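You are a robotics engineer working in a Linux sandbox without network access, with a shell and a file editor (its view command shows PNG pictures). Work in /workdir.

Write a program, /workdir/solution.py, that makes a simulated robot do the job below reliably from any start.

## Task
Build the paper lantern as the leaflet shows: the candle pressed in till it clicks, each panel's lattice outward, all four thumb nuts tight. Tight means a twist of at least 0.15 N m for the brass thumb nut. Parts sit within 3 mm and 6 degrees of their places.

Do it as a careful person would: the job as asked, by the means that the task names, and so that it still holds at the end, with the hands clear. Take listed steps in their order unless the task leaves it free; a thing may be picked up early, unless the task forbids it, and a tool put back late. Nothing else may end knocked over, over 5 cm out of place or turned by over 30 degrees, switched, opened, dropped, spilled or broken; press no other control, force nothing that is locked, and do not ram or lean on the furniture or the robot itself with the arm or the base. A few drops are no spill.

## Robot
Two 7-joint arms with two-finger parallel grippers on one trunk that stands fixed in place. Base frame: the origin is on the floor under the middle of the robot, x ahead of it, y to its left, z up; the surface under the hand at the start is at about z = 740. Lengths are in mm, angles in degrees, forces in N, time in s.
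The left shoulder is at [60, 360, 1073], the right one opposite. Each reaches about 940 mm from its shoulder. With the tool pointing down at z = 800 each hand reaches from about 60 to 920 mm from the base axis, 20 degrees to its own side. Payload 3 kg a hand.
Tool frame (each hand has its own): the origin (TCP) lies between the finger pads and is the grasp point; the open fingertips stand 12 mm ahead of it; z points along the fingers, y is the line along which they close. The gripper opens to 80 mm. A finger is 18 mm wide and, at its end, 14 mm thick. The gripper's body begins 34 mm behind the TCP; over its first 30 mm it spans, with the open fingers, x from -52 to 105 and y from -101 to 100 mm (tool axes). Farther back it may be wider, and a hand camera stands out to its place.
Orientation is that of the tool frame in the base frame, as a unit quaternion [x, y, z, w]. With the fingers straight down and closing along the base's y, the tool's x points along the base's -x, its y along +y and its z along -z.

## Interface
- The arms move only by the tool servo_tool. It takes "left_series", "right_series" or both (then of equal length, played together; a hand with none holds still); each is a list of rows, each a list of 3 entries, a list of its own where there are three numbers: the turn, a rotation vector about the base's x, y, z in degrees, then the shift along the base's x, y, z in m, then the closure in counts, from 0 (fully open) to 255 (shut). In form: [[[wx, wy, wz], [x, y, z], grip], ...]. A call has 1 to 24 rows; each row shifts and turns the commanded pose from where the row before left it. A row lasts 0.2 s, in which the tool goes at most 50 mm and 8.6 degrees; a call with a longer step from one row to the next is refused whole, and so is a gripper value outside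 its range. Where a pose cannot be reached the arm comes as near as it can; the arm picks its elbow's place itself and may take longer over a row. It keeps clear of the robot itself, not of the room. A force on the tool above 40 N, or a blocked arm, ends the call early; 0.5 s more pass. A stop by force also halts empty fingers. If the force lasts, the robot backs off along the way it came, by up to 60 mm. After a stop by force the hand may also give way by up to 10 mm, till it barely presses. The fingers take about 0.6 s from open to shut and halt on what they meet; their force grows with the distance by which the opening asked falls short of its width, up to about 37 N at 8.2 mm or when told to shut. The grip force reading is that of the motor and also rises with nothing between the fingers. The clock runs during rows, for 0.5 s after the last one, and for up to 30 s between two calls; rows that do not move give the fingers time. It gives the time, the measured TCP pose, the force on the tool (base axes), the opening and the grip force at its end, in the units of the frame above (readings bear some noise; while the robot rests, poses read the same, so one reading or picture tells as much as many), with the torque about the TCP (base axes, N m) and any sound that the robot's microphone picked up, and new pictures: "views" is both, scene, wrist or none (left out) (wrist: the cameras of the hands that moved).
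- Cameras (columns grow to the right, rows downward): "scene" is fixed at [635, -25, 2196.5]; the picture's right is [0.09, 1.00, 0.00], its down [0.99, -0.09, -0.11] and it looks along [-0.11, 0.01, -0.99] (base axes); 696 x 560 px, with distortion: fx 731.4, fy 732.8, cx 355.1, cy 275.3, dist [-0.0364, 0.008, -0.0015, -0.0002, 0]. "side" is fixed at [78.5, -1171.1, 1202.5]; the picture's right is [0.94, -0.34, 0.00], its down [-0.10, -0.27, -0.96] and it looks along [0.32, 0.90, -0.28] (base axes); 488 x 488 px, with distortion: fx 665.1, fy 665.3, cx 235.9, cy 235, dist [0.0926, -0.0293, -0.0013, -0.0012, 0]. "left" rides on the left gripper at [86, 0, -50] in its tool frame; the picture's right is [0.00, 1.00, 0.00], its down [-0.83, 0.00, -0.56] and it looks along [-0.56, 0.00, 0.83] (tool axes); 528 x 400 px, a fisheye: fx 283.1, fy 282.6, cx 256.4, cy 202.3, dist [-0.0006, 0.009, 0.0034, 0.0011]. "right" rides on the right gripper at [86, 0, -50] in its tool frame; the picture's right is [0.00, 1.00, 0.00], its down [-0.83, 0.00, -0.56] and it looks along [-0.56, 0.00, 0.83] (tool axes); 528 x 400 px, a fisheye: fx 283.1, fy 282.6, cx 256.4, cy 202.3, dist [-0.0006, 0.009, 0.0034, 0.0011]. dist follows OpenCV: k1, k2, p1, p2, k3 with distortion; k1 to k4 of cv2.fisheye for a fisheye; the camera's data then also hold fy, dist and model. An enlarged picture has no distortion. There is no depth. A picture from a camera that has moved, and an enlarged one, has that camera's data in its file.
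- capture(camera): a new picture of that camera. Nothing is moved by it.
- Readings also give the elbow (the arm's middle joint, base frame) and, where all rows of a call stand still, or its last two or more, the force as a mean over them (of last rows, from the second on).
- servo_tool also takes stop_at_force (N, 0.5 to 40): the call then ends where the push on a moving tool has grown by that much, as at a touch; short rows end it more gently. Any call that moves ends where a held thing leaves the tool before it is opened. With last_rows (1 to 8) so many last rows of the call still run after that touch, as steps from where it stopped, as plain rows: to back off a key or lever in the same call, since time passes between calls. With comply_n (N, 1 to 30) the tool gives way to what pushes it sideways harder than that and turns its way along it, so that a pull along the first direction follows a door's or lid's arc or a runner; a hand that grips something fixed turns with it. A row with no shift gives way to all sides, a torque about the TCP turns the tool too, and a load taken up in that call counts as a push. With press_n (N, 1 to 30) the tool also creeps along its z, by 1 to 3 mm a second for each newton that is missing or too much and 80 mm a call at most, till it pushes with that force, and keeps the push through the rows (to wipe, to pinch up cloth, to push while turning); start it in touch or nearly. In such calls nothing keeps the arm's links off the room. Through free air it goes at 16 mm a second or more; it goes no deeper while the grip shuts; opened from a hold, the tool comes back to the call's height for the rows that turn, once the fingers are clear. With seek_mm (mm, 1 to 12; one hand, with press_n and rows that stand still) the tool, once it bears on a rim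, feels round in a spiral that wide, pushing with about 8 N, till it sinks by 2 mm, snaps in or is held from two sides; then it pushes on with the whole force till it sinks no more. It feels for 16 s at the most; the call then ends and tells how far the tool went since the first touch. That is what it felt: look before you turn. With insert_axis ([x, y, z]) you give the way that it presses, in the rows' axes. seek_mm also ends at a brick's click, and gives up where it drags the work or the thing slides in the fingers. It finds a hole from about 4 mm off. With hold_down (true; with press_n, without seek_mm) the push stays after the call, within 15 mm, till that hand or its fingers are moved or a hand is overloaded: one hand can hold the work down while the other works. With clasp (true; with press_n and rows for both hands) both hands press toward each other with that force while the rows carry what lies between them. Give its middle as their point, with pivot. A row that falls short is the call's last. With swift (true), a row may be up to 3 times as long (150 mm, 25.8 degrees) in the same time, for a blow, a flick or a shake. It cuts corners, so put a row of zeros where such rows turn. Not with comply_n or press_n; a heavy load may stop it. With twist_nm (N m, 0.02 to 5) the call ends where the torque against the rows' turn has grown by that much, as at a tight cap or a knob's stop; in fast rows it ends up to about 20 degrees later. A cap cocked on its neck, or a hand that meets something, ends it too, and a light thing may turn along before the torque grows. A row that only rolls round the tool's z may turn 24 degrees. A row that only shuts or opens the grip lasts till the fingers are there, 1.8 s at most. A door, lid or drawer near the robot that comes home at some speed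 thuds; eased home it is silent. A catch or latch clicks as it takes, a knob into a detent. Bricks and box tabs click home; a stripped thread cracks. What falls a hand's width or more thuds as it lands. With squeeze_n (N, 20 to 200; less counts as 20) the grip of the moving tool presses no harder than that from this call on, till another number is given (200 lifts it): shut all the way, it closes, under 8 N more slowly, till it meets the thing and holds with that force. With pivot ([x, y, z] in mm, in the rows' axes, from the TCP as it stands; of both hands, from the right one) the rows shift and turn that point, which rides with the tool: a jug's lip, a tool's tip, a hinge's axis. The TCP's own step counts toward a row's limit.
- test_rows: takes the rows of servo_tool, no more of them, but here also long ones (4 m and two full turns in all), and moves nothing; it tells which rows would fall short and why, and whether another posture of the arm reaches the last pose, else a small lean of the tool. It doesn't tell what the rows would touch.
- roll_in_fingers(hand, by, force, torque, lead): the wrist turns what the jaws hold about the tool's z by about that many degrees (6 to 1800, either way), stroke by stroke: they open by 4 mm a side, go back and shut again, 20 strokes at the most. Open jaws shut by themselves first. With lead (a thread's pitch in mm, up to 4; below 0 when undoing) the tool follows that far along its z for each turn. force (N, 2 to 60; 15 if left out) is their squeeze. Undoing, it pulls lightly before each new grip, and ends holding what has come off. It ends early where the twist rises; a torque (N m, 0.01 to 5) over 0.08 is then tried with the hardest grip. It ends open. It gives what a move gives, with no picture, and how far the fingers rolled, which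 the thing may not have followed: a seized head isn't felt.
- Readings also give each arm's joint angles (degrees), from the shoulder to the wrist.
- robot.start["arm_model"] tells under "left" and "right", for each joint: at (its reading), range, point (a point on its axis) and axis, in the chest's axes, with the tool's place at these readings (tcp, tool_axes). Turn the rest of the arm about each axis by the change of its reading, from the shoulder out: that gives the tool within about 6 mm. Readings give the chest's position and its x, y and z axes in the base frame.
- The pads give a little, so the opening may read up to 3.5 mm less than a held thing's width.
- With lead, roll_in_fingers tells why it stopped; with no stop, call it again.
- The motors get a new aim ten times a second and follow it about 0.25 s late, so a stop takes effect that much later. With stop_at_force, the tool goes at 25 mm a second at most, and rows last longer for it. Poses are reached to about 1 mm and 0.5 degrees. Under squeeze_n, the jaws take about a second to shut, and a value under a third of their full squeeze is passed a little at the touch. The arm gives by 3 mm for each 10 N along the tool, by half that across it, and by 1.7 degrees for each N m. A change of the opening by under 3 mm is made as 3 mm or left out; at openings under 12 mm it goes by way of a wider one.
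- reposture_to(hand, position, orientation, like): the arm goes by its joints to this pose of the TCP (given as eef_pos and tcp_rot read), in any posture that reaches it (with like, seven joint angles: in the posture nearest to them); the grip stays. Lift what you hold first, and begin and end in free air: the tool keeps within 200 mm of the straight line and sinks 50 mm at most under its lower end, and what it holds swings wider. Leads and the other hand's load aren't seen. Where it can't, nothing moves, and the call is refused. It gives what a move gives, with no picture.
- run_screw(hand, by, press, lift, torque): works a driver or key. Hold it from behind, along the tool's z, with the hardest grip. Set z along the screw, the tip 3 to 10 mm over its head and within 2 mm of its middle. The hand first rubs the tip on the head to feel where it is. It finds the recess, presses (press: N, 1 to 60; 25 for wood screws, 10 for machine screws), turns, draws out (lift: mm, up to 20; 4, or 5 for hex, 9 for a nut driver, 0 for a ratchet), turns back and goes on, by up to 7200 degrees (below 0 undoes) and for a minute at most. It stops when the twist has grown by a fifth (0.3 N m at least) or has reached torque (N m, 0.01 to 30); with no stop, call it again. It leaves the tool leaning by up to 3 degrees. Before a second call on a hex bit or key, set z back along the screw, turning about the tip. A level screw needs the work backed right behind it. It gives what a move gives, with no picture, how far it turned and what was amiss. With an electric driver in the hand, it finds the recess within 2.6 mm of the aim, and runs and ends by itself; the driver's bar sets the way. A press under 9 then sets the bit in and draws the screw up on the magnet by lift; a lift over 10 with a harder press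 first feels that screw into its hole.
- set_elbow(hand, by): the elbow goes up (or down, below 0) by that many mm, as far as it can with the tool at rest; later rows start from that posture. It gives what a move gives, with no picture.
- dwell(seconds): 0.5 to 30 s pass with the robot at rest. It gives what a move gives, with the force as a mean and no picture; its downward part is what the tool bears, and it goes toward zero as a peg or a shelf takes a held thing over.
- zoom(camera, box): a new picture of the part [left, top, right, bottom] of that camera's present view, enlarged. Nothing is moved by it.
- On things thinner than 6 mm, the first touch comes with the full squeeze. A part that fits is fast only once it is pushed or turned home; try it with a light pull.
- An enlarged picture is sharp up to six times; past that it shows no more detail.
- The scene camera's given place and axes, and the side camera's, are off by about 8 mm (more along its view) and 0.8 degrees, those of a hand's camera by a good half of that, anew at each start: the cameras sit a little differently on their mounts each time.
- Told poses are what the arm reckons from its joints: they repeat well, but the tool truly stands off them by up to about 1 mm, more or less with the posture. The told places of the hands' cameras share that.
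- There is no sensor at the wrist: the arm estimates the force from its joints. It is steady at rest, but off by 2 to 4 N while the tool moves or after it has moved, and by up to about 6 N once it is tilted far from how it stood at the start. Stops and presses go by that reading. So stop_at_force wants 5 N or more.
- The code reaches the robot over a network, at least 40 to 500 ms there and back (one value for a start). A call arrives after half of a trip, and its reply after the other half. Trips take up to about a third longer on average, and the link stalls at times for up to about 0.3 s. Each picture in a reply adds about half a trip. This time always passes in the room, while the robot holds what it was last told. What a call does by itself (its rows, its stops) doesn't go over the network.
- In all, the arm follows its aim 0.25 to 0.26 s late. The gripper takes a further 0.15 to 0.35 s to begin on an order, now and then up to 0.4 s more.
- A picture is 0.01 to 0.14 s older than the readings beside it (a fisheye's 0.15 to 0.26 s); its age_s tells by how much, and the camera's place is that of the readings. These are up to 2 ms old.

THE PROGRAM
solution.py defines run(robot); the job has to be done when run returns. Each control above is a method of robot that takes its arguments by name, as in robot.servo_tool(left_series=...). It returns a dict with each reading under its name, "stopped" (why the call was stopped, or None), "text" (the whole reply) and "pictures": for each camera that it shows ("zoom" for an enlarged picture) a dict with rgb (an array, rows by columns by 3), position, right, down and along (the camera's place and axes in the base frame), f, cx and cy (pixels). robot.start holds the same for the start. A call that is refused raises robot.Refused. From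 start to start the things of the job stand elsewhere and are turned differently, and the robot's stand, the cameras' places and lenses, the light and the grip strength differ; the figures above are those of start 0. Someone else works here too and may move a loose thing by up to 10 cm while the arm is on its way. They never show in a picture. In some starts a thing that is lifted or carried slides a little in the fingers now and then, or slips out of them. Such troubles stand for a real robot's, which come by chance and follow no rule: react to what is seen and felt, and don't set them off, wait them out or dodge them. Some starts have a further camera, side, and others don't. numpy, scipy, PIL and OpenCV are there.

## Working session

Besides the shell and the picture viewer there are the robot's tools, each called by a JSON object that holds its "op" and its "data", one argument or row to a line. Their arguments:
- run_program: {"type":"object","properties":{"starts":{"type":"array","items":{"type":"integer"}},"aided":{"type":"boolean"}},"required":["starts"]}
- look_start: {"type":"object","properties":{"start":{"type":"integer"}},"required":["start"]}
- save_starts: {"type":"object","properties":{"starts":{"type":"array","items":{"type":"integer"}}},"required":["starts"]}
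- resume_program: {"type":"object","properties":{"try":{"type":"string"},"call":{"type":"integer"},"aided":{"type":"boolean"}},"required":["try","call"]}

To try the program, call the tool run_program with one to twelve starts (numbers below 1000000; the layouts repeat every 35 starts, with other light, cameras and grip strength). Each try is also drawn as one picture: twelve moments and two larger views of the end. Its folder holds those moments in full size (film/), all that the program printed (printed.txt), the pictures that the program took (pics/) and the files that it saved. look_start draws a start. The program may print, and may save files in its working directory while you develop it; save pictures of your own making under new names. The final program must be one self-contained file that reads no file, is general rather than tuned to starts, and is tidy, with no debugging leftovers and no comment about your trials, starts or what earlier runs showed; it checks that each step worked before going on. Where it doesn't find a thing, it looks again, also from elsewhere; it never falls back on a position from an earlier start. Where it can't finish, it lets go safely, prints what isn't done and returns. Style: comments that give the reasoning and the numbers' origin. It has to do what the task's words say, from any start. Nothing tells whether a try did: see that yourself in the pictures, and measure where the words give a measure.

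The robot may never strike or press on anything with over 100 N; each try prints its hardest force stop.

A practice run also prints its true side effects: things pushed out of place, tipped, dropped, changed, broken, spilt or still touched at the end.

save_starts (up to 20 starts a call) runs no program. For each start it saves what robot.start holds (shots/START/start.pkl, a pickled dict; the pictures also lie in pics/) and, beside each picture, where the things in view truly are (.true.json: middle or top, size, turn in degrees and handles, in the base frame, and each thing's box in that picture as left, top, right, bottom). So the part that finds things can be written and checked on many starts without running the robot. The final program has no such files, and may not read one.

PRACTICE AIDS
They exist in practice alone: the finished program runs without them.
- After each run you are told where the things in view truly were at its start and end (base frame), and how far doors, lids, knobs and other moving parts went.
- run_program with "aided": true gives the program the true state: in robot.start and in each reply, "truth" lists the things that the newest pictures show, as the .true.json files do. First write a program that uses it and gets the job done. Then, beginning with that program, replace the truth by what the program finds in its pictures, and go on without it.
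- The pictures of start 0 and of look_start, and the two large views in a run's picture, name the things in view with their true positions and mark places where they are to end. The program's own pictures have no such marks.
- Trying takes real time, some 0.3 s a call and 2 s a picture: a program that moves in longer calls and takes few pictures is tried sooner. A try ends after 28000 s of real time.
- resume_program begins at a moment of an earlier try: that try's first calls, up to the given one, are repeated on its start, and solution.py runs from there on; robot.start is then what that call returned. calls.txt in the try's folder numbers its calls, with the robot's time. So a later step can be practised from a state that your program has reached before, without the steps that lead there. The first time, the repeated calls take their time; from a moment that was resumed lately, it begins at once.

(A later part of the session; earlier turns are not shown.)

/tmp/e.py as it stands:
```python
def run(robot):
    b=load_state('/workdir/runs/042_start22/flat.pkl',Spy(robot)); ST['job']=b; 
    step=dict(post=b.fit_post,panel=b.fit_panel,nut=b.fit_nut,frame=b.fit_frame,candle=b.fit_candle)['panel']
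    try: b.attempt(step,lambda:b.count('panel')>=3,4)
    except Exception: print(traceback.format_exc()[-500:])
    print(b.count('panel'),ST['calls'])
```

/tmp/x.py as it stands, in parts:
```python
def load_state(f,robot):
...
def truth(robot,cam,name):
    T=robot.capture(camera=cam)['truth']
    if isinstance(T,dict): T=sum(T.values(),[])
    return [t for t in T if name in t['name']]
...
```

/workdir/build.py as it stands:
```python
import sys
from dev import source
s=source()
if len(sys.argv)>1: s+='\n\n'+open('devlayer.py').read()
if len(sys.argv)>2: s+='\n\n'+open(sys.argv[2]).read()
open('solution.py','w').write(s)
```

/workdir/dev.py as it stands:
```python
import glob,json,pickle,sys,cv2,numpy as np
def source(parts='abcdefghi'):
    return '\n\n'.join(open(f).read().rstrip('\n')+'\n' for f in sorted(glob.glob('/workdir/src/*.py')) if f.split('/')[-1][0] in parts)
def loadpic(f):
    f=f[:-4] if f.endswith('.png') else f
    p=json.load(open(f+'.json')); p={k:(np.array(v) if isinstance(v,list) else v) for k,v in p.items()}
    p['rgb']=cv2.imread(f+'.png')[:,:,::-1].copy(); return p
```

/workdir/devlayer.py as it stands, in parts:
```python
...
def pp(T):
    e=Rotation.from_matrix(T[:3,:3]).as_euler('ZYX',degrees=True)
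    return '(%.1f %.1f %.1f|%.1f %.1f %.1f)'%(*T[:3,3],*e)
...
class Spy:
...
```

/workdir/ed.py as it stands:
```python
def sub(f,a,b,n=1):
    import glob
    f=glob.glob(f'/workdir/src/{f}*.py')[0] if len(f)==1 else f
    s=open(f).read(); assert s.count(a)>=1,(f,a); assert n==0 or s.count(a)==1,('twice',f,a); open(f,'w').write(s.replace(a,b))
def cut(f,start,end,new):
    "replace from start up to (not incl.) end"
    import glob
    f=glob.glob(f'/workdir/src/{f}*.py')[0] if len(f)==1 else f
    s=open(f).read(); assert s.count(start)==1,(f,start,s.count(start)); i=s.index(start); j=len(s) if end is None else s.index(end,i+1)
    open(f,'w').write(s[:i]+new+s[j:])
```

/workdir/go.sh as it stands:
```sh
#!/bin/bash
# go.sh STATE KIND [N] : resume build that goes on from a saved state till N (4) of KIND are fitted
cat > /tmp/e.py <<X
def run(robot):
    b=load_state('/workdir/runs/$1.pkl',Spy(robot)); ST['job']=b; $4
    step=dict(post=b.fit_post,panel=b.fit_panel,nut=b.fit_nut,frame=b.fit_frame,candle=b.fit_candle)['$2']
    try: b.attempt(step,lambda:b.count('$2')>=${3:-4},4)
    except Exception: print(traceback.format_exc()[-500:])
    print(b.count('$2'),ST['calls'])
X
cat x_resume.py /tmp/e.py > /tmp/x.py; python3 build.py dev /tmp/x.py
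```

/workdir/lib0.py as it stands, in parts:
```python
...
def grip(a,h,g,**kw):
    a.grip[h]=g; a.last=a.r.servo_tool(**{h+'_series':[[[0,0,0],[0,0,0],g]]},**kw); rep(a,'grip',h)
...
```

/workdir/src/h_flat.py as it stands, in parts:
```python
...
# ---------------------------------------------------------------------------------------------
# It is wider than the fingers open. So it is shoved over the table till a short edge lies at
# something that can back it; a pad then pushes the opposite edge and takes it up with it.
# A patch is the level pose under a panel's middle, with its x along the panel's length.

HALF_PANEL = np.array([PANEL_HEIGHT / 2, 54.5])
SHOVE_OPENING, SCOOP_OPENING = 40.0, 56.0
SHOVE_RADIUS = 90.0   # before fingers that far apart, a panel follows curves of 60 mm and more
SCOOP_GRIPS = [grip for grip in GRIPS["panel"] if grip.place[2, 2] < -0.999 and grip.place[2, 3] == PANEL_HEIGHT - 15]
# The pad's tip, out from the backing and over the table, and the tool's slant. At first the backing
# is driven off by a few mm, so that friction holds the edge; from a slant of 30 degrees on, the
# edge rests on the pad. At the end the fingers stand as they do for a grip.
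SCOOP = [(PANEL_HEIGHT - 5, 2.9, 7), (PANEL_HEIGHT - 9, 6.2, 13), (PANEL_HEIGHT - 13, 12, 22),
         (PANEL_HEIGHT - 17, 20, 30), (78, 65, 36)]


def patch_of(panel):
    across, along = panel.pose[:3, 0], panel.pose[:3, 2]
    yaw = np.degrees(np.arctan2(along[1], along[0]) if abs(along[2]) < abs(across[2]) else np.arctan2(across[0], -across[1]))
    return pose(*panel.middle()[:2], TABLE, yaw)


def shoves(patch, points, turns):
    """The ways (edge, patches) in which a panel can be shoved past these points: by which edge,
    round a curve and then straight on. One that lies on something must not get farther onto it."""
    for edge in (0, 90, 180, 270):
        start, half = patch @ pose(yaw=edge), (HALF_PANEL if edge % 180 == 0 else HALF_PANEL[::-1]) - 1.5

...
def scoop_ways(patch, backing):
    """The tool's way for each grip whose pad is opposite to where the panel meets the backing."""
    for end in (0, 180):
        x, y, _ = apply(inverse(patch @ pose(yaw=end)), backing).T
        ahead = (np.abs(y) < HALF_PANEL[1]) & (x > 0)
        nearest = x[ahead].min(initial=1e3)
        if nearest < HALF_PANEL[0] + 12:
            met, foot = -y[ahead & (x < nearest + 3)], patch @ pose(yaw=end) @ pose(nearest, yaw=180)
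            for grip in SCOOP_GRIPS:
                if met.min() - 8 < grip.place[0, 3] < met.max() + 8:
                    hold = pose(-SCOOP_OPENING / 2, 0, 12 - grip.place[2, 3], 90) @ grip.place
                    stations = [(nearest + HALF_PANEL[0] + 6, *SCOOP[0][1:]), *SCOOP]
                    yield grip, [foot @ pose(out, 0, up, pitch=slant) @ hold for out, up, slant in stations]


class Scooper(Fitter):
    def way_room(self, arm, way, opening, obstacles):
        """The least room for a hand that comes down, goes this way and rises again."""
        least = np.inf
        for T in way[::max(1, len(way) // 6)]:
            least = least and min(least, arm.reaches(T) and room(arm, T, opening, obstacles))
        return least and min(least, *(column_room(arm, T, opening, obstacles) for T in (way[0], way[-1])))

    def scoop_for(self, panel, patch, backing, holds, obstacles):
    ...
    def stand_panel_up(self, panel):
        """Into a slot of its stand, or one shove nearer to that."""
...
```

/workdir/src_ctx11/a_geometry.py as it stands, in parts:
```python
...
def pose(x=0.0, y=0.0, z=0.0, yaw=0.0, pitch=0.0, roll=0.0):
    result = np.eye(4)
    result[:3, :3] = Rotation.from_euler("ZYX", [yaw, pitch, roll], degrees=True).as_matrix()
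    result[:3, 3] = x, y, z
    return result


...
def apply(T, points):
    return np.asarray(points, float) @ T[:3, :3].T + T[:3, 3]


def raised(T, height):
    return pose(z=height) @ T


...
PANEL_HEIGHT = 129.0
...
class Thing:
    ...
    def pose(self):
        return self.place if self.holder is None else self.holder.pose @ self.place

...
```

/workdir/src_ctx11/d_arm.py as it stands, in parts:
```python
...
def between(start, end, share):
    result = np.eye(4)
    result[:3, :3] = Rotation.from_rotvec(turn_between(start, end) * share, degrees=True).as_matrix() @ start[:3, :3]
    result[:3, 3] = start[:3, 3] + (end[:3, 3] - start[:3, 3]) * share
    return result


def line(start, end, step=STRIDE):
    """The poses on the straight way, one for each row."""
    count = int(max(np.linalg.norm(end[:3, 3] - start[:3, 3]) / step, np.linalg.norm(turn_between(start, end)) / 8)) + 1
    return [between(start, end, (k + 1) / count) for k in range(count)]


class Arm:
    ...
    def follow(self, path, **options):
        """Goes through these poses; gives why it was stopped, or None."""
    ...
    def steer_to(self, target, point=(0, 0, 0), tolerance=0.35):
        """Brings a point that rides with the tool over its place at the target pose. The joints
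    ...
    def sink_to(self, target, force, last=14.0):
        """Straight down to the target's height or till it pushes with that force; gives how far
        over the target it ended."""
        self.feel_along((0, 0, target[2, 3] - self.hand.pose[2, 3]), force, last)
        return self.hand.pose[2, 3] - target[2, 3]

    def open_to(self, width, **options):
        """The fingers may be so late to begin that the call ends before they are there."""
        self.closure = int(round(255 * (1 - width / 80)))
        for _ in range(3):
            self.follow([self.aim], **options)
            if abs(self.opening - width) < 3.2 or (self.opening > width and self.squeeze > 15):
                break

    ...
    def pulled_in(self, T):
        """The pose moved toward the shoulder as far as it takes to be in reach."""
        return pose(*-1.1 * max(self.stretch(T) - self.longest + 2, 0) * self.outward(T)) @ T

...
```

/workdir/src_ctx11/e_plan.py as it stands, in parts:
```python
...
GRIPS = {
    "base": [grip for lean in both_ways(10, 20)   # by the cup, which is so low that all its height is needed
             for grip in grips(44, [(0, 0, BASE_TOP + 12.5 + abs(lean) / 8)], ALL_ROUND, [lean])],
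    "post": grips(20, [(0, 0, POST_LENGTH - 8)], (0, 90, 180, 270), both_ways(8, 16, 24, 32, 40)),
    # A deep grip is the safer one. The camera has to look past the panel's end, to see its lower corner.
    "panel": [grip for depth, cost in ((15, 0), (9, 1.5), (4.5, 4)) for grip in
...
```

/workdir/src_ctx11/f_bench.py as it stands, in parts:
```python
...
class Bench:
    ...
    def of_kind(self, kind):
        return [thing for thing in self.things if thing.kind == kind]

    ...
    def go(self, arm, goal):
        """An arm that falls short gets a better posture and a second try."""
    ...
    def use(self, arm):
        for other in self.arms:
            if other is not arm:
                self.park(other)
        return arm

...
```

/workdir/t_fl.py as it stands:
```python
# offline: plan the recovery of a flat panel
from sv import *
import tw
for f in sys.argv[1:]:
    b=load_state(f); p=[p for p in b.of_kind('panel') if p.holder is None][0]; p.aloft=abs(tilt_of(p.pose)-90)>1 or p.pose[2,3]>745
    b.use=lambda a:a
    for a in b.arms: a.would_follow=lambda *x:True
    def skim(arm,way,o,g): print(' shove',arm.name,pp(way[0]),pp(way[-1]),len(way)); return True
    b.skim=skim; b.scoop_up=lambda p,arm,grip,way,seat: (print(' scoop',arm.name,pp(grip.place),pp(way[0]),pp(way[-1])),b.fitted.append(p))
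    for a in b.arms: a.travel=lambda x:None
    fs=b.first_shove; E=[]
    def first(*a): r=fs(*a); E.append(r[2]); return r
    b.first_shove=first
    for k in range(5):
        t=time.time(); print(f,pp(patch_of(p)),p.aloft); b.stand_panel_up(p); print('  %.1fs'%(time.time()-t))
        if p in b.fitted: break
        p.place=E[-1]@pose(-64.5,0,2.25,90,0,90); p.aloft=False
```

{"op": "resume_program", "data": {
  "try": "042_start22",
  "call": 326
}}

```text
start 22: the program ran to its end; ended at 736 s after 80 calls; force stops 0; side effects: none; picture: runs/048_start22/film.png
truly, at the start (base frame, mm): lantern base middle [526.0, 4.0, 760.0], turned 76.0 degrees; lantern post middle [663.0, -131.0, 835.0], turned 11.0 degrees; paper panel middle [511.0, 205.0, 812.0], turned -76.0 degrees; lantern post middle [675.0, -190.0, 835.0], turned -79.0 degrees; paper panel middle [554.0, 216.0, 812.0], turned -76.0 degrees; lantern post middle [734.0, -178.0, 835.0], turned 101.0 degrees; paper panel middle [589.0, 224.0, 812.0], turned -76.0 degrees; lantern post middle [722.0, -119.0, 835.0], turned -169.0 degrees; paper panel middle [632.0, 235.0, 812.0], turned -76.0 degrees; lantern top frame middle [583.0, 440.0, 747.0], turned 95.0 degrees; candle middle [668.0, -3.0, 758.0], turned -123.0 degrees; brass thumb nut middle [809.0, -347.0, 748.0], turned -95.0 degrees; brass thumb nut middle [471.0, -203.0, 748.0], turned -15.0 degrees; brass thumb nut middle [527.0, -263.0, 748.0], turned 15.0 degrees; brass thumb nut middle [693.0, -268.0, 748.0], turned -45.0 degrees; panel stand middle [571.0, 220.0, 753.0], turned -76.0 degrees
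truly, at the end (base frame, mm): lantern base middle [411.0, -30.0, 760.0], turned 35.0 degrees; lantern post middle [396.0, -114.0, 837.0], turned 35.0 degrees; paper panel middle [362.0, -64.0, 834.0], turned -55.0 degrees; lantern post middle [328.0, -16.0, 837.0], turned -55.0 degrees; paper panel middle [570.0, -13.0, 742.0], turned -55.0 degrees; lantern post middle [495.0, -45.0, 837.0], turned 125.0 degrees; paper panel middle [445.0, -79.0, 834.0], turned 35.0 degrees; lantern post middle [426.0, 53.0, 837.0], turned -145.0 degrees; paper panel middle [377.0, 18.0, 834.0], turned -145.0 degrees; lantern top frame middle [583.0, 440.0, 747.0], turned 95.0 degrees; candle middle [411.0, -30.0, 800.0], turned -80.0 degrees; brass thumb nut middle [809.0, -347.0, 748.0], turned -95.0 degrees; brass thumb nut middle [471.0, -203.0, 748.0], turned -15.0 degrees; brass thumb nut middle [527.0, -263.0, 748.0], turned 15.0 degrees; brass thumb nut middle [693.0, -268.0, 748.0], turned -45.0 degrees; post stand middle [698.0, -155.0, 754.0], turned -79.0 degrees
Setback: the fallen panel did not come up
Setback: the fallen panel did not come up
3 80
```

View /workdir/m.png

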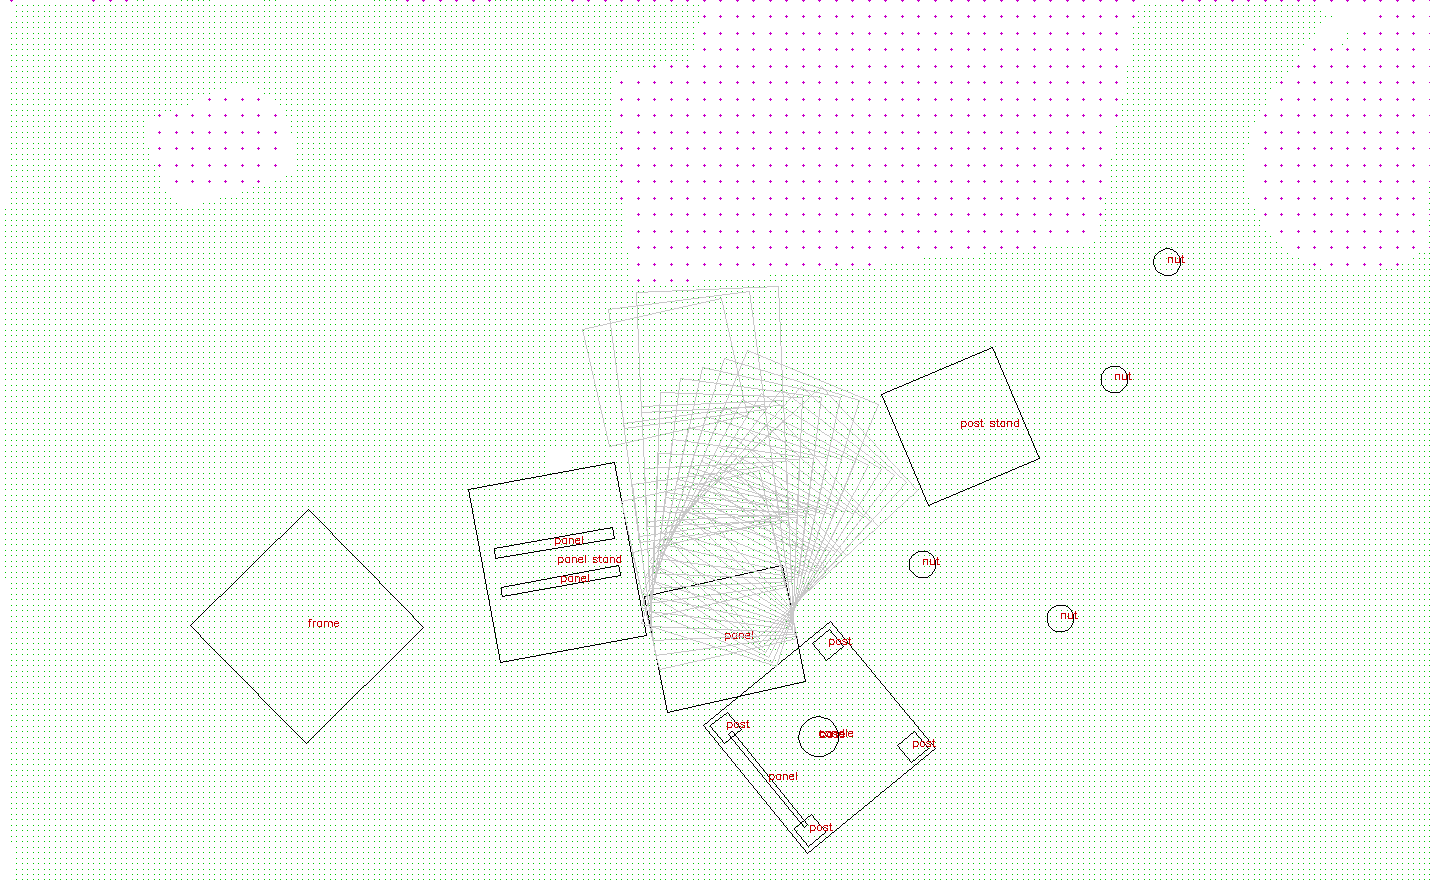

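```bash
cd /workdir && sed 's/  */ /g' runs/048_start22/log.txt | cut -c1-220 | head -70; ls runs/048_start22 runs/048_start22/film
```

```text
 0 0 joints [-29 -29 -1 140 -1 68 -30] [ 7 14 31 103 -8 65 -123]
 0 0 > fit_panel 
 0 0 > stand_panel_up panel(532.4 -23.6 742.2|-59.9 0.0 -90.0)
 0 0 > scoop_up panel(532.4 -23.6 742.2|-59.9 0.0 -90.0) left grip(0.0 0.0 114.0|-0.0 0.0 180.0)c0.0 seat(628.3 234.6 748.0|104.4 0.0 0.0)
 0 0 > skim left 56.00 0.40
 5 555 steer 3 miss [0. 0.46 0.72] lag [-0.31 -1.02 0.67] q7 -28.7 -30 stretch 587
 6 557 touch stopped in row 9 ( F [-0.7, -1.4, 1.0] T [0.15, 0.04, -0.03] o 55.8
 6 557 sink_to left (626.4 30.9 754.2|120.1 0.0 -173.0) 6 => 2.88
 7 562 skim => True
 8 564 shut 0.0 22.2
 9 565 !! scoop_up the fallen panel did not come up
 10 568 > look_for panel(588.2 8.7 0.0|0.0 0.0 0.0)
 16 578 fit 3 base:0.72 post:0.68 post:0.93 post:0.82 post:0.78 panel:0.29 panel:0.41 candle:0.86 | base(-4.6 -9.4 -0.4|-4.1 0.0 0.0) 
 16 578 fit 3 post stand:0.96 | post stand(-0.2 0.7 -1.0|-0.3 0.0 0.0) 
 16 578 fit 3 panel stand:0.91 panel:0.63 | panel stand(-1.3 -0.5 -0.7|0.1 0.0 0.0) panel(-0.8 -0.2 -0.7|-0.1 0.0 2.3) 
 16 578 hunt panel(523.5 -31.1 751.3|121.1 -0.4 93.4) (0.0 0.0 0.0|0.0 0.0 90.0) True => 2.41
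 16 578 hunt panel(556.6 17.4 740.8|175.1 0.6 -3.9) (0.0 0.0 0.0|0.0 0.0 0.0) True => 1.71
 16 578 hunt panel(496.6 14.2 795.8|170.8 89.5 176.1) (0.0 0.0 0.0|0.0 90.0 0.0) True => 1.58
 16 578 > identify panel(523.5 -31.1 751.3|121.1 -0.4 93.4)
 22 595 hunt panel(638.3 29.8 742.2|-59.5 0.0 90.0) (0.0 0.0 0.0|0.0 0.0 90.0) False => 2.50
 22 595 fit 3 panel:0.98 | panel(-3.3 0.5 2.8|0.0 0.1 0.0) 
 22 595 fit 3 panel:0.98 | panel(3.3 -0.4 2.9|0.0 -0.1 0.0) 
 22 595 hunt panel(572.3 7.9 740.0|-7.7 0.0 0.0) (0.0 0.0 0.0|0.0 0.0 0.0) False => 1.87
 22 595 fit 3 panel:0.05 | panel(-5.3 -0.1 0.0|-0.3 0.0 0.0) f22_0
 22 595 fit 3 panel:0.04 | panel(-1.6 0.0 -0.0|0.2 0.0 0.0) f22_1
 22 595 hunt panel(499.8 7.1 794.5|-5.1 90.0 0.0) (0.0 0.0 0.0|0.0 90.0 0.0) False => 1.58
 22 595 fit 3 panel:0.06 | panel(0.0 0.0 2.3|-0.0 0.0 0.7) f22_2
 22 595 fit 3 panel:0.05 | panel(-0.0 -0.7 3.0|-0.0 0.0 -0.6) f22_3
 22 595 identify => True
 22 595 look_for => True
 22 595 joints [-29 -29 -1 140 -1 68 -30] [ 3 14 36 104 -10 65 -122]
 22 595 > fit_panel 
 22 595 > stand_panel_up panel(634.2 31.3 742.2|-59.4 0.0 90.0)
 22 595 > scoop_up panel(634.2 31.3 742.2|-59.4 0.0 90.0) left grip(15.0 0.0 114.0|-0.0 0.0 180.0)c0.6 seat(627.4 235.8 748.0|104.5 0.0 0.0)
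 22 595 > skim left 56.00 0.40
 26 609 steer 2 miss [0.2 0.09 0.02] lag [ 1.13 -0.49 1.2 ] q7 -25.3 -29 stretch 571
 27 612 touch stopped in row 9 ( F [0.7, -1.2, 1.3] T [0.18, 0.12, -0.1] o 55.5
 27 612 sink_to left (609.1 33.8 754.2|120.6 0.0 -173.0) 6 => 3.38
 28 617 skim => True
 29 618 shut 0.0 20.5
 30 620 !! scoop_up the fallen panel did not come up
 31 622 > look_for panel(578.7 -1.6 0.0|0.0 0.0 0.0)
 38 637 fit 3 base:0.70 post:0.69 post:0.91 post:0.79 post:0.70 panel:0.55 panel:0.53 candle:0.81 | base(2.4 -7.7 -0.2|-5.1 0.0 0.0) 
 38 637 fit 3 post stand:0.92 | post stand(1.0 -1.8 -0.7|0.1 0.0 0.0) 
 38 637 fit 3 panel stand:0.96 panel:0.68 | panel stand(0.9 1.5 -0.4|-0.2 0.0 0.0) panel(0.9 1.6 -0.4|0.0 0.0 2.4) 
 38 637 hunt panel(517.1 -51.6 742.5|125.1 0.1 89.9) (0.0 0.0 0.0|0.0 0.0 90.0) True => 2.64
 38 637 hunt panel(569.0 5.6 741.1|-0.2 0.0 15.9) (0.0 0.0 0.0|0.0 0.0 0.0) True => 2.38
 38 637 hunt panel(485.2 -72.2 815.5|-146.4 82.3 -174.5) (0.0 0.0 0.0|0.0 90.0 0.0) True => 2.14
 38 637 > identify panel(517.1 -51.6 742.5|125.1 0.1 89.9)
 44 655 hunt panel(519.4 -50.8 742.2|125.0 0.0 90.0) (0.0 0.0 0.0|0.0 0.0 90.0) False => 2.70
 44 655 fit 3 panel:0.97 | panel(2.2 0.6 -2.2|-0.0 -0.2 0.0) 
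 44 655 fit 3 panel:0.88 | panel(-1.8 -0.8 -2.3|-0.0 0.1 -0.0) 
 44 655 hunt panel(568.3 -16.5 740.0|-14.9 0.0 0.0) (0.0 0.0 0.0|0.0 0.0 0.0) False => 2.42
 44 655 fit 3 panel:0.01 | panel(-0.9 0.2 -0.0|-0.1 0.0 0.0) f44_4
 44 655 fit 3 panel:0.02 | panel(2.8 -0.2 -0.0|1.5 0.0 0.0) f44_5
 44 655 hunt panel(483.9 -8.8 794.5|-3.7 90.0 0.0) (0.0 0.0 0.0|0.0 90.0 0.0) False => 2.02
 44 655 fit 3 panel:0.02 | panel(-0.0 -0.8 -0.3|-0.0 0.0 0.2) f44_6
 44 655 fit 3 panel:0.02 | panel(-0.0 -0.6 0.7|0.0 0.0 0.4) f44_7
 44 655 identify => True
 44 655 look_for => True
 44 655 joints [ -25 22 69 107 -22 66 -113] [-44 -30 12 140 6 69 -36]
 44 655 > fit_panel 
 44 655 > stand_panel_up panel(516.3 -50.3 742.2|124.8 0.0 90.0)
 44 655 > first_shove panel(516.3 -50.3 742.2|124.8 0.0 90.0) 
 44 655 !! first_shove the fallen panel can't be got at
 46 684 reposture right (400.0 -560.0 1120.0|180.0 0.0 180.0) => None
 47 684 plan => left panel(590.5 225.4 748.0|-75.5 0.0 2.4) grip(-15.0 0.0 114.0|180.0 0.0 180.0)c0.6 seat(453.7 -69.6 770.0|40.1 0.0 0.0)
 50 690 fit 1 panel:0.90 panel stand:0.96 | panel stand(0.8 -0.8 -0.9|0.2 0.0 0.0) panel(1.4 -0.8 -0.9|0.2 0.0 1.8) 
 50 690 > grasp left panel(590.0 223.7 748.0|-75.5 0.0 1.8) grip(-15.0 0.0 114.0|180.0 0.0 180.0)c0.6
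 53 694 steer 3 miss [ 0.45 -0.07 0.53] lag [-0.26 -0.39 -0.33] q7 -50.6 -62 stretch 442
runs/048_start22:
calls.txt
f22_0.jpg
f22_1.jpg
f22_2.jpg
f22_3.jpg
f44_4.jpg
f44_5.jpg
f44_6.jpg
f44_7.jpg
film
film.png
log.txt
pics
printed.txt
solution.py
state10.pkl
state31.pkl
step0.pkl
step22.pkl
step44.pkl

runs/048_start22/film:
00_0s.png
01_24s.png
02_55s.png
03_106s.png
04_134s.png
05_178s.png
06_236s.png
07_294s.png
08_363s.png
09_454s.png
10_602s.png
11_736s.png
```

View /workdir/runs/048_start22/film.png

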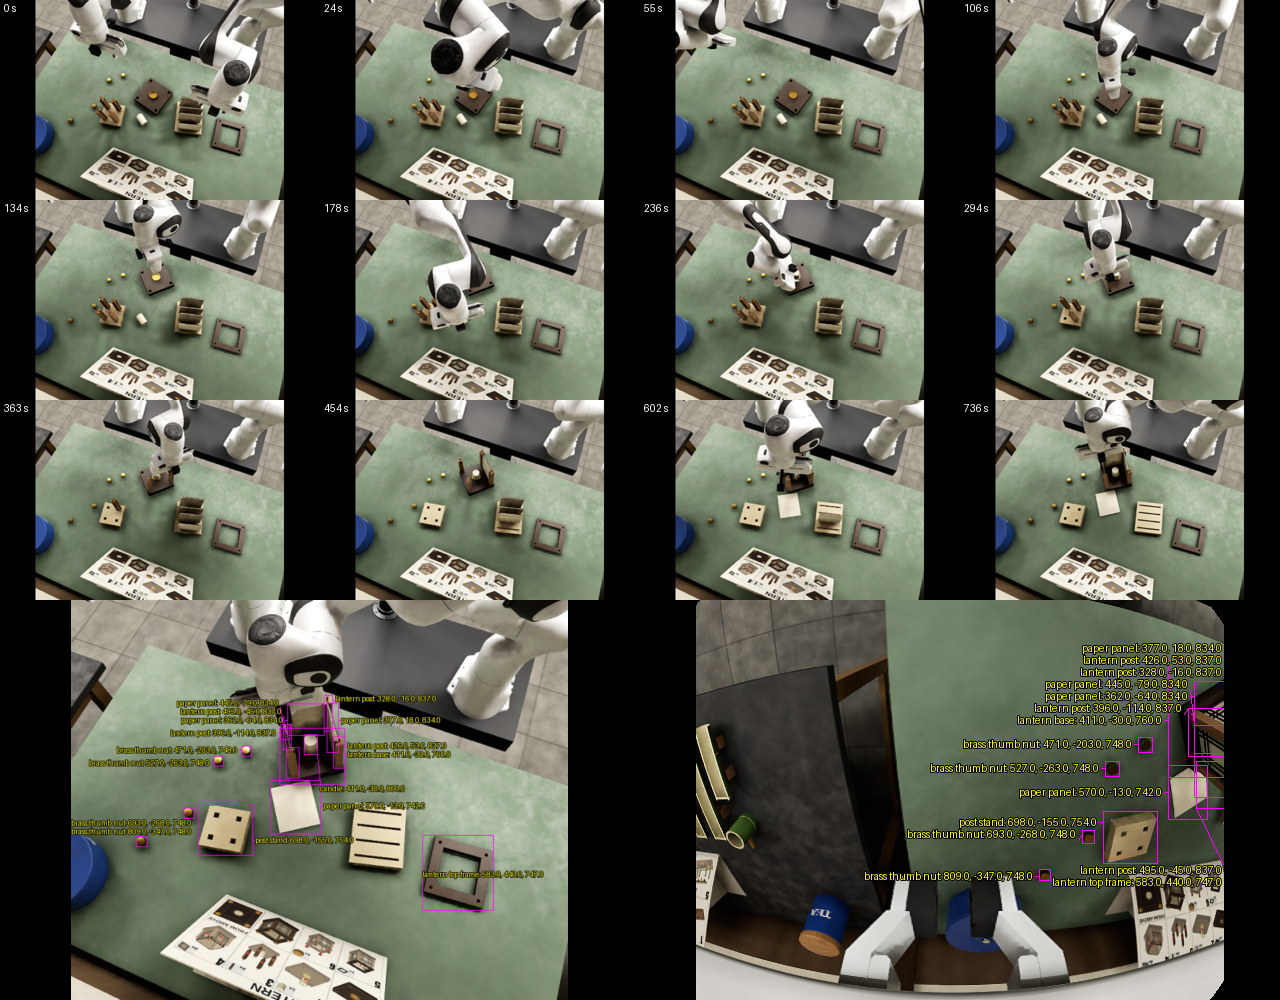

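```bash
cd /workdir && cat > e23.py <<'EOF'
def run(robot):
    b=load_state('/workdir/runs/042_start22/flat.pkl',Spy(robot)); ST['job']=b
    p=[p for p in b.of_kind('panel') if p.holder is None][0]
    def tr(a,tag):
        T=truth(robot,a.name,''); P=[t for t in T if 'panel' in t['name'] and t['centre'][2]<810 and 'stand' not in t['name']]; B=[t for t in T if 'base' in t['name']]
        print(tag,pp(a.hand.pose@pose(0,-a.opening/2,12)),'F',a.reply[a.name+'_ft_force'],[(t['centre'],t.get('yaw')) for t in P+B])
    def skim(arm,way,opening,gap):
        b.use(arm).open_to(opening); b.go(arm,arm.pulled_in(raised(way[0],45))); arm.steer_to(raised(way[0],14),tolerance=.7)
        rise=max(arm.sink_to(raised(way[0],-4),6)-4+gap,-1.); print('rise',rise, truth(robot,arm.name,'panel')[:1])
        way=[arm.aim]+[raised(T,rise) for T in way]
        for k,(s,e) in enumerate(zip(way,way[1:])):
            n=1 if k<2 else (4 if k==5 else 2)
            for j in range(n):
                arm.follow(line(arm.aim,between(s,e,(j+1)/n),5),stop_at_force=18); tr(arm,f'{k}.{j}')
        raise GiveUp
    b.skim=skim
    try: b.stand_panel_up(p)
    except GiveUp: pass
EOF
cat x_resume.py e23.py > /tmp/x.py; python3 build.py dev /tmp/x.py
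```

```text
(no output)
```

{"op": "resume_program", "data": {
  "try": "042_start22",
  "call": 326,
  "aided": true
}}

```text
start 22: the program ran to its end; ended at 570 s after 30 calls; force stops 0; side effects: none; picture: runs/049_start22/film.png
truly, at the start (base frame, mm): lantern base middle [526.0, 4.0, 760.0], turned 76.0 degrees; lantern post middle [663.0, -131.0, 835.0], turned 11.0 degrees; paper panel middle [511.0, 205.0, 812.0], turned -76.0 degrees; lantern post middle [675.0, -190.0, 835.0], turned -79.0 degrees; paper panel middle [554.0, 216.0, 812.0], turned -76.0 degrees; lantern post middle [734.0, -178.0, 835.0], turned 101.0 degrees; paper panel middle [589.0, 224.0, 812.0], turned -76.0 degrees; lantern post middle [722.0, -119.0, 835.0], turned -169.0 degrees; paper panel middle [632.0, 235.0, 812.0], turned -76.0 degrees; lantern top frame middle [583.0, 440.0, 747.0], turned 95.0 degrees; candle middle [668.0, -3.0, 758.0], turned -123.0 degrees; brass thumb nut middle [809.0, -347.0, 748.0], turned -95.0 degrees; brass thumb nut middle [471.0, -203.0, 748.0], turned -15.0 degrees; brass thumb nut middle [527.0, -263.0, 748.0], turned 15.0 degrees; brass thumb nut middle [693.0, -268.0, 748.0], turned -45.0 degrees; panel stand middle [571.0, 220.0, 753.0], turned -76.0 degrees
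truly, at the end (base frame, mm): lantern base middle [414.0, -25.0, 760.0], turned 39.0 degrees; lantern post middle [404.0, -109.0, 837.0], turned 39.0 degrees; paper panel middle [367.0, -62.0, 834.0], turned -51.0 degrees; lantern post middle [330.0, -15.0, 837.0], turned -51.0 degrees; paper panel middle [577.0, -6.0, 742.0], turned -61.0 degrees; lantern post middle [498.0, -34.0, 837.0], turned 129.0 degrees; paper panel middle [589.0, 224.0, 813.0], turned -76.0 degrees; lantern post middle [423.0, 59.0, 837.0], turned -141.0 degrees; paper panel middle [377.0, 22.0, 834.0], turned -141.0 degrees; lantern top frame middle [583.0, 440.0, 747.0], turned 95.0 degrees; candle middle [414.0, -25.0, 800.0], turned -77.0 degrees; brass thumb nut middle [809.0, -347.0, 748.0], turned -95.0 degrees; brass thumb nut middle [471.0, -203.0, 748.0], turned -15.0 degrees; brass thumb nut middle [527.0, -263.0, 748.0], turned 15.0 degrees; brass thumb nut middle [693.0, -268.0, 748.0], turned -45.0 degrees; post stand middle [698.0, -155.0, 754.0], turned -79.0 degrees
rise -0.5228954350400045 [{'name': 'paper panel', 'centre': [381.0, -62.0, 834.0], 'size': [109.0, 4.0, 129.0], 'yaw': -46.0, 'tilt': 0, 'foot_top_z': [770.0, 899.0]}]
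0.0 (601.1 16.3 748.8|120.0 -0.0 -173.0) F [-1.7, -1.4, 1.7] [([589.0, 9.0, 742.0], -60.0), ([425.0, -20.0, 760.0], 44.0)]
1.0 (593.0 11.4 749.0|120.1 -0.1 -173.2) F [5.0, 0.2, 1.7] [([586.0, 7.0, 742.0], -60.0), ([424.0, -21.0, 760.0], 44.0)]
2.0 (591.2 10.1 754.4|120.2 -0.1 -170.4) F [3.8, 0.8, 0.3] [([584.0, 5.0, 743.0], -59.0), ([422.0, -22.0, 760.0], 43.0)]
2.1 (590.1 8.8 758.5|120.4 0.1 -167.3) F [2.4, 0.3, 1.2] [([583.0, 3.0, 744.0], -59.0), ([420.0, -22.0, 760.0], 42.0)]
3.0 (589.0 8.8 765.9|120.4 -0.1 -162.6) F [3.6, -0.2, -0.1] [([581.0, 2.0, 746.0], -58.0), ([419.0, -23.0, 760.0], 41.0)]
3.1 (588.7 9.0 773.3|120.1 0.0 -158.2) F [4.3, 1.8, 1.7] [([579.0, 1.0, 747.0], -58.0), ([418.0, -23.0, 760.0], 41.0)]
4.0 (589.1 8.5 781.0|120.5 -0.1 -154.3) F [3.5, 1.1, 0.8] [([579.0, 1.0, 749.0], -58.0), ([417.0, -23.0, 760.0], 40.0)]
4.1 (587.9 8.3 787.9|120.3 -0.1 -150.3) F [3.5, 1.6, 1.7] [([576.0, -1.0, 751.0], -57.0), ([416.0, -24.0, 760.0], 39.0)]
5.0 (580.0 3.9 799.7|120.0 -0.3 -148.7) F [0.9, -0.5, 1.2] [([577.0, -6.0, 742.0], -61.0), ([414.0, -25.0, 760.0], 39.0)]
5.1 (572.8 -0.1 812.7|119.9 0.1 -147.1) F [0.3, -1.4, 1.8] [([577.0, -6.0, 742.0], -61.0), ([414.0, -25.0, 760.0], 39.0)]
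5.2 (566.8 -3.4 824.9|120.0 -0.2 -145.7) F [0.8, -1.4, 2.1] [([577.0, -6.0, 742.0], -61.0), ([414.0, -25.0, 760.0], 39.0)]
5.3 (559.6 -7.3 837.6|120.0 0.1 -144.3) F [-0.7, -0.8, 2.9] [([577.0, -6.0, 742.0], -61.0), ([414.0, -25.0, 760.0], 39.0)]
```

```bash
cd /workdir && python3 - <<'EOF'
from ed import *
cut('h','# It is wider than the fingers open.','def patch_of(','''# It is wider than the fingers open. So it is shoved over the table till a short edge lies at
# something that can back it. One fingertip then pushes the opposite edge, swings it up by friction,
# and lets it tip back onto the other finger.
# A patch is the level pose under a panel's middle, with its x along the panel's length.

HALF_PANEL = np.array([PANEL_HEIGHT / 2, 54.5])
SHOVE_OPENING = 40.0
SHOVE_RADIUS = 90.0   # before fingers that far apart, a panel follows curves of 60 mm and more
SCOOP_GRIPS = [grip for grip in GRIPS["panel"] if grip.place[2, 2] < -0.999 and grip.place[2, 3] == PANEL_HEIGHT - 15]


def swing(angle):
    """The pushing fingertip's outer edge, as seen from the backing, with the panel at this angle.
    To keep the edge under load, the backing is driven off by 12 mm while the panel is still low;
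    later its foot sticks, and the arm's give provides the push."""
    foot, length = np.interp(angle, (0, 30), (-5, -12)), np.interp(angle, (0, 45), (PANEL_HEIGHT, PANEL_HEIGHT - 2.5))
    edge = apply(pose(foot, pitch=-angle), (length, 0, 1.1))
    return pose(*edge, pitch=np.interp(angle, (4, 64), (0, 45)))


# The swing; the fingertip, 14 mm thick, slides off the edge; the fingers go to where they grip.
SCOOP = [swing(angle) for angle in range(0, 77, 4)] + [
    swing(76) @ pose(-18), pose(-12, pitch=38) @ pose(-14 - SHOVE_OPENING / 2, 0, PANEL_HEIGHT - 29)]


''')
cut('h','                    hold = pose(-SCOOP_OPENING / 2','class Scooper','''                    hold = pose(14 + SHOVE_OPENING / 2, 0, 12 - grip.place[2, 3], 90) @ grip.place
                    yield grip, [foot @ T @ hold for T in (pose(nearest + HALF_PANEL[0] + 6, 0, 1.1), *SCOOP)]


''')
sub('h','SCOOP_OPENING','SHOVE_OPENING',0)
sub('h','stop_at_force=18','stop_at_force=25')
EOF
python3 t_fl.py runs/042_start22/flat.pkl
cat > e23.py <<'EOF'
def run(robot):
    b=load_state('/workdir/runs/042_start22/flat.pkl',Spy(robot)); ST['job']=b
    p=[p for p in b.of_kind('panel') if p.holder is None][0]
    def tr(a,tag):
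        T=truth(robot,a.name,''); P=[t for t in T if 'panel' in t['name'] and t['centre'][2]<810 and 'stand' not in t['name']]; B=[t for t in T if 'base' in t['name']]
        E=min((apply(a.hand.pose,(0,s*34,12)) for s in(-1,1)),key=lambda e:e[0])
        print(tag,E,'F',a.reply[a.name+'_ft_force'],[(t['centre'],t.get('yaw'),t.get('tilt')) for t in P+B])
    def skim(arm,way,opening,gap):
        b.use(arm).open_to(opening); b.go(arm,arm.pulled_in(raised(way[0],45))); arm.steer_to(raised(way[0],14),tolerance=.7)
        rise=max(arm.sink_to(raised(way[0],-4),6)-4+gap,-1.); print('rise',rise)
        way=[arm.aim]+[raised(T,rise) for T in way]
        for k,(s,e) in enumerate(zip(way,way[1:])):
            arm.follow(line(arm.aim,e,5),stop_at_force=25)
            if k%2==1 or k>19: tr(arm,f'{k}')
        arm.open_to(0,squeeze_n=200); tr(arm,f'shut {arm.opening}')
        raise GiveUp
    b.skim=skim
    try: b.stand_panel_up(p)
    except GiveUp: pass
EOF
cat x_resume.py e23.py > /tmp/x.py; python3 build.py dev /tmp/x.py
```

```text
runs/042_start22/flat.pkl (588.2 8.7 740.0|0.00 0.00 30.06) False
 scoop left (0.0 0.0 114.0|180.00 0.00 -0.00) (678.6 61.1 753.1|-180.00 0.00 120.06) (581.4 4.8 828.3|-142.00 0.00 120.06)
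  0.3s
```

{"op": "resume_program", "data": {
  "try": "042_start22",
  "call": 326,
  "aided": true
}}

```text
start 22: the program ran to its end; ended at 583 s after 43 calls; force stops 0; side effects: lantern panel1 is still touched; picture: runs/050_start22/film.png
truly, at the start (base frame, mm): lantern base middle [526.0, 4.0, 760.0], turned 76.0 degrees; lantern post middle [663.0, -131.0, 835.0], turned 11.0 degrees; paper panel middle [511.0, 205.0, 812.0], turned -76.0 degrees; lantern post middle [675.0, -190.0, 835.0], turned -79.0 degrees; paper panel middle [554.0, 216.0, 812.0], turned -76.0 degrees; lantern post middle [734.0, -178.0, 835.0], turned 101.0 degrees; paper panel middle [589.0, 224.0, 812.0], turned -76.0 degrees; lantern post middle [722.0, -119.0, 835.0], turned -169.0 degrees; paper panel middle [632.0, 235.0, 812.0], turned -76.0 degrees; lantern top frame middle [583.0, 440.0, 747.0], turned 95.0 degrees; candle middle [668.0, -3.0, 758.0], turned -123.0 degrees; brass thumb nut middle [809.0, -347.0, 748.0], turned -95.0 degrees; brass thumb nut middle [471.0, -203.0, 748.0], turned -15.0 degrees; brass thumb nut middle [527.0, -263.0, 748.0], turned 15.0 degrees; brass thumb nut middle [693.0, -268.0, 748.0], turned -45.0 degrees; panel stand middle [571.0, 220.0, 753.0], turned -76.0 degrees
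truly, at the end (base frame, mm): lantern base middle [418.0, -23.0, 760.0], turned 41.0 degrees; lantern post middle [412.0, -107.0, 837.0], turned 41.0 degrees; paper panel middle [373.0, -62.0, 834.0], turned -49.0 degrees; lantern post middle [334.0, -16.0, 837.0], turned -49.0 degrees; paper panel middle [550.0, -20.0, 800.0], turned -59.0 degrees; lantern post middle [503.0, -29.0, 837.0], turned 131.0 degrees; paper panel middle [589.0, 224.0, 813.0], turned -76.0 degrees; lantern post middle [425.0, 62.0, 837.0], turned -139.0 degrees; paper panel middle [379.0, 22.0, 834.0], turned -139.0 degrees; lantern top frame middle [583.0, 440.0, 747.0], turned 95.0 degrees; candle middle [418.0, -23.0, 800.0], turned -74.0 degrees; brass thumb nut middle [809.0, -347.0, 748.0], turned -95.0 degrees; brass thumb nut middle [471.0, -203.0, 748.0], turned -15.0 degrees; brass thumb nut middle [527.0, -263.0, 748.0], turned 15.0 degrees; brass thumb nut middle [693.0, -268.0, 748.0], turned -45.0 degrees; post stand middle [698.0, -155.0, 754.0], turned -79.0 degrees
rise -0.30000000000004545
1 [640.03  37.89 740.37] F [3.1, 0.6, 0.9] [([585.0, 5.0, 742.0], -59.0, 90), ([422.0, -22.0, 760.0], 43.0, 0)]
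3 [637.46  36.31 758.83] F [4.9, -0.4, 1.7] [([584.0, 4.0, 751.0], -59.0, 98), ([422.0, -23.0, 760.0], 42.0, 0)]
5 [631.82  33.25 776.25] F [2.4, 0.3, 1.1] [([579.0, 1.0, 760.0], -58.0, 106), ([419.0, -23.0, 760.0], 41.0, 0)]
7 [625.65  29.42 794.25] F [5.3, 2.2, 3.1] [([576.0, -1.0, 769.0], -58.0, 115), ([419.0, -23.0, 760.0], 41.0, 0)]
9 [614.77  23.36 808.23] F [1.0, -1.3, 0.7] [([571.0, -6.0, 780.0], -60.0, 127), ([418.0, -23.0, 760.0], 41.0, 0)]
11 [604.61  17.85 822.05] F [1.2, -1.2, 1.7] [([567.0, -9.0, 785.0], -59.0, 133), ([418.0, -23.0, 760.0], 41.0, 0)]
13 [593.97  10.99 834.39] F [-1.4, -1.0, 1.1] [([562.0, -12.0, 791.0], -59.0, 141), ([418.0, -23.0, 760.0], 41.0, 0)]
15 [581.29   4.13 846.04] F [-0.1, 0.3, 1.6] [([556.0, -16.0, 796.0], -59.0, 149), ([418.0, -23.0, 760.0], 41.0, 0)]
17 [568.04  -4.19 854.12] F [-0.5, -1.8, 1.9] [([549.0, -20.0, 800.0], -59.0, 158), ([418.0, -23.0, 760.0], 41.0, 0)]
19 [554.23 -11.44 861.25] F [-0.2, -0.7, 2.2] [([542.0, -25.0, 803.0], -59.0, 166), ([418.0, -23.0, 760.0], 41.0, 0)]
20 [546.63 -15.44 863.55] F [-0.1, -1.7, 1.3] [([538.0, -27.0, 804.0], -59.0, 170), ([418.0, -23.0, 760.0], 41.0, 0)]
21 [535.13 -22.04 876.55] F [-0.7, -2.9, 1.5] [([536.0, -28.0, 804.0], -59.0, 172), ([418.0, -23.0, 760.0], 41.0, 0)]
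22 [546.02 -16.27 872.25] F [1.4, -1.9, 6.6] [([541.0, -25.0, 803.0], -59.0, 167), ([418.0, -23.0, 760.0], 41.0, 0)]
shut 0.0 [550.52 -13.66 879.23] F [3.8, 5.2, 21.0] [([550.0, -20.0, 800.0], -59.0, 157), ([418.0, -23.0, 760.0], 41.0, 0)]
```

```bash
cd /workdir && python3 - <<'EOF'
from ed import *
cut('h','def swing(angle):','def patch_of(','''def swing(angle, slack=0.0):
    """The pushing fingertip's outer edge, as seen from the backing, with the panel at this angle.
    To keep the edge under load, the backing is driven off by 11 mm while the panel is still low;
    later its foot sticks, and the arm's give provides the push."""
    foot, length = np.interp(angle, (0, 30), (-5, -11)), np.interp(angle, (0, 45), (PANEL_HEIGHT, PANEL_HEIGHT - 2.5))
    edge = apply(pose(foot, pitch=-angle), (length + slack, 0, 1.1))
    return pose(*edge, pitch=np.interp(angle, (4, 64), (0, 45)))


# The swing; the fingertip, 14 mm thick, draws back and off the edge; the fingers go to where they grip.
SCOOP = [swing(angle) for angle in range(0, 77, 4)] + [
    swing(76, 8), swing(76, 8) @ pose(-15), pose(-10, pitch=38) @ pose(-14 - SHOVE_OPENING / 2, 0, PANEL_HEIGHT - 29)]


''')
EOF
./go.sh 042_start22/flat panel 4
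```

```text
(no output)
```

{"op": "resume_program", "data": {
  "try": "042_start22",
  "call": 326
}}

```text
start 22: the program ran to its end; ended at 690 s after 84 calls; force stops 0; side effects: none; picture: runs/051_start22/film.png
truly, at the start (base frame, mm): lantern base middle [526.0, 4.0, 760.0], turned 76.0 degrees; lantern post middle [663.0, -131.0, 835.0], turned 11.0 degrees; paper panel middle [511.0, 205.0, 812.0], turned -76.0 degrees; lantern post middle [675.0, -190.0, 835.0], turned -79.0 degrees; paper panel middle [554.0, 216.0, 812.0], turned -76.0 degrees; lantern post middle [734.0, -178.0, 835.0], turned 101.0 degrees; paper panel middle [589.0, 224.0, 812.0], turned -76.0 degrees; lantern post middle [722.0, -119.0, 835.0], turned -169.0 degrees; paper panel middle [632.0, 235.0, 812.0], turned -76.0 degrees; lantern top frame middle [583.0, 440.0, 747.0], turned 95.0 degrees; candle middle [668.0, -3.0, 758.0], turned -123.0 degrees; brass thumb nut middle [809.0, -347.0, 748.0], turned -95.0 degrees; brass thumb nut middle [471.0, -203.0, 748.0], turned -15.0 degrees; brass thumb nut middle [527.0, -263.0, 748.0], turned 15.0 degrees; brass thumb nut middle [693.0, -268.0, 748.0], turned -45.0 degrees; panel stand middle [571.0, 220.0, 753.0], turned -76.0 degrees
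truly, at the end (base frame, mm): lantern base middle [418.0, -22.0, 760.0], turned 41.0 degrees; lantern post middle [411.0, -106.0, 837.0], turned 41.0 degrees; paper panel middle [372.0, -61.0, 834.0], turned -49.0 degrees; lantern post middle [333.0, -15.0, 837.0], turned -49.0 degrees; paper panel middle [456.0, -67.0, 834.0], turned -139.0 degrees; lantern post middle [502.0, -28.0, 837.0], turned 131.0 degrees; paper panel middle [463.0, 17.0, 834.0], turned 131.0 degrees; lantern post middle [424.0, 63.0, 837.0], turned -140.0 degrees; paper panel middle [378.0, 23.0, 834.0], turned -139.0 degrees; lantern top frame middle [583.0, 440.0, 747.0], turned 95.0 degrees; candle middle [418.0, -22.0, 800.0], turned -75.0 degrees; brass thumb nut middle [809.0, -347.0, 748.0], turned -95.0 degrees; brass thumb nut middle [471.0, -203.0, 748.0], turned -15.0 degrees; brass thumb nut middle [527.0, -263.0, 748.0], turned 15.0 degrees; brass thumb nut middle [693.0, -268.0, 748.0], turned -45.0 degrees; panel stand middle [571.0, 220.0, 753.0], turned -76.0 degrees
Setback: the panel's lattice is on its other face
4 84
```

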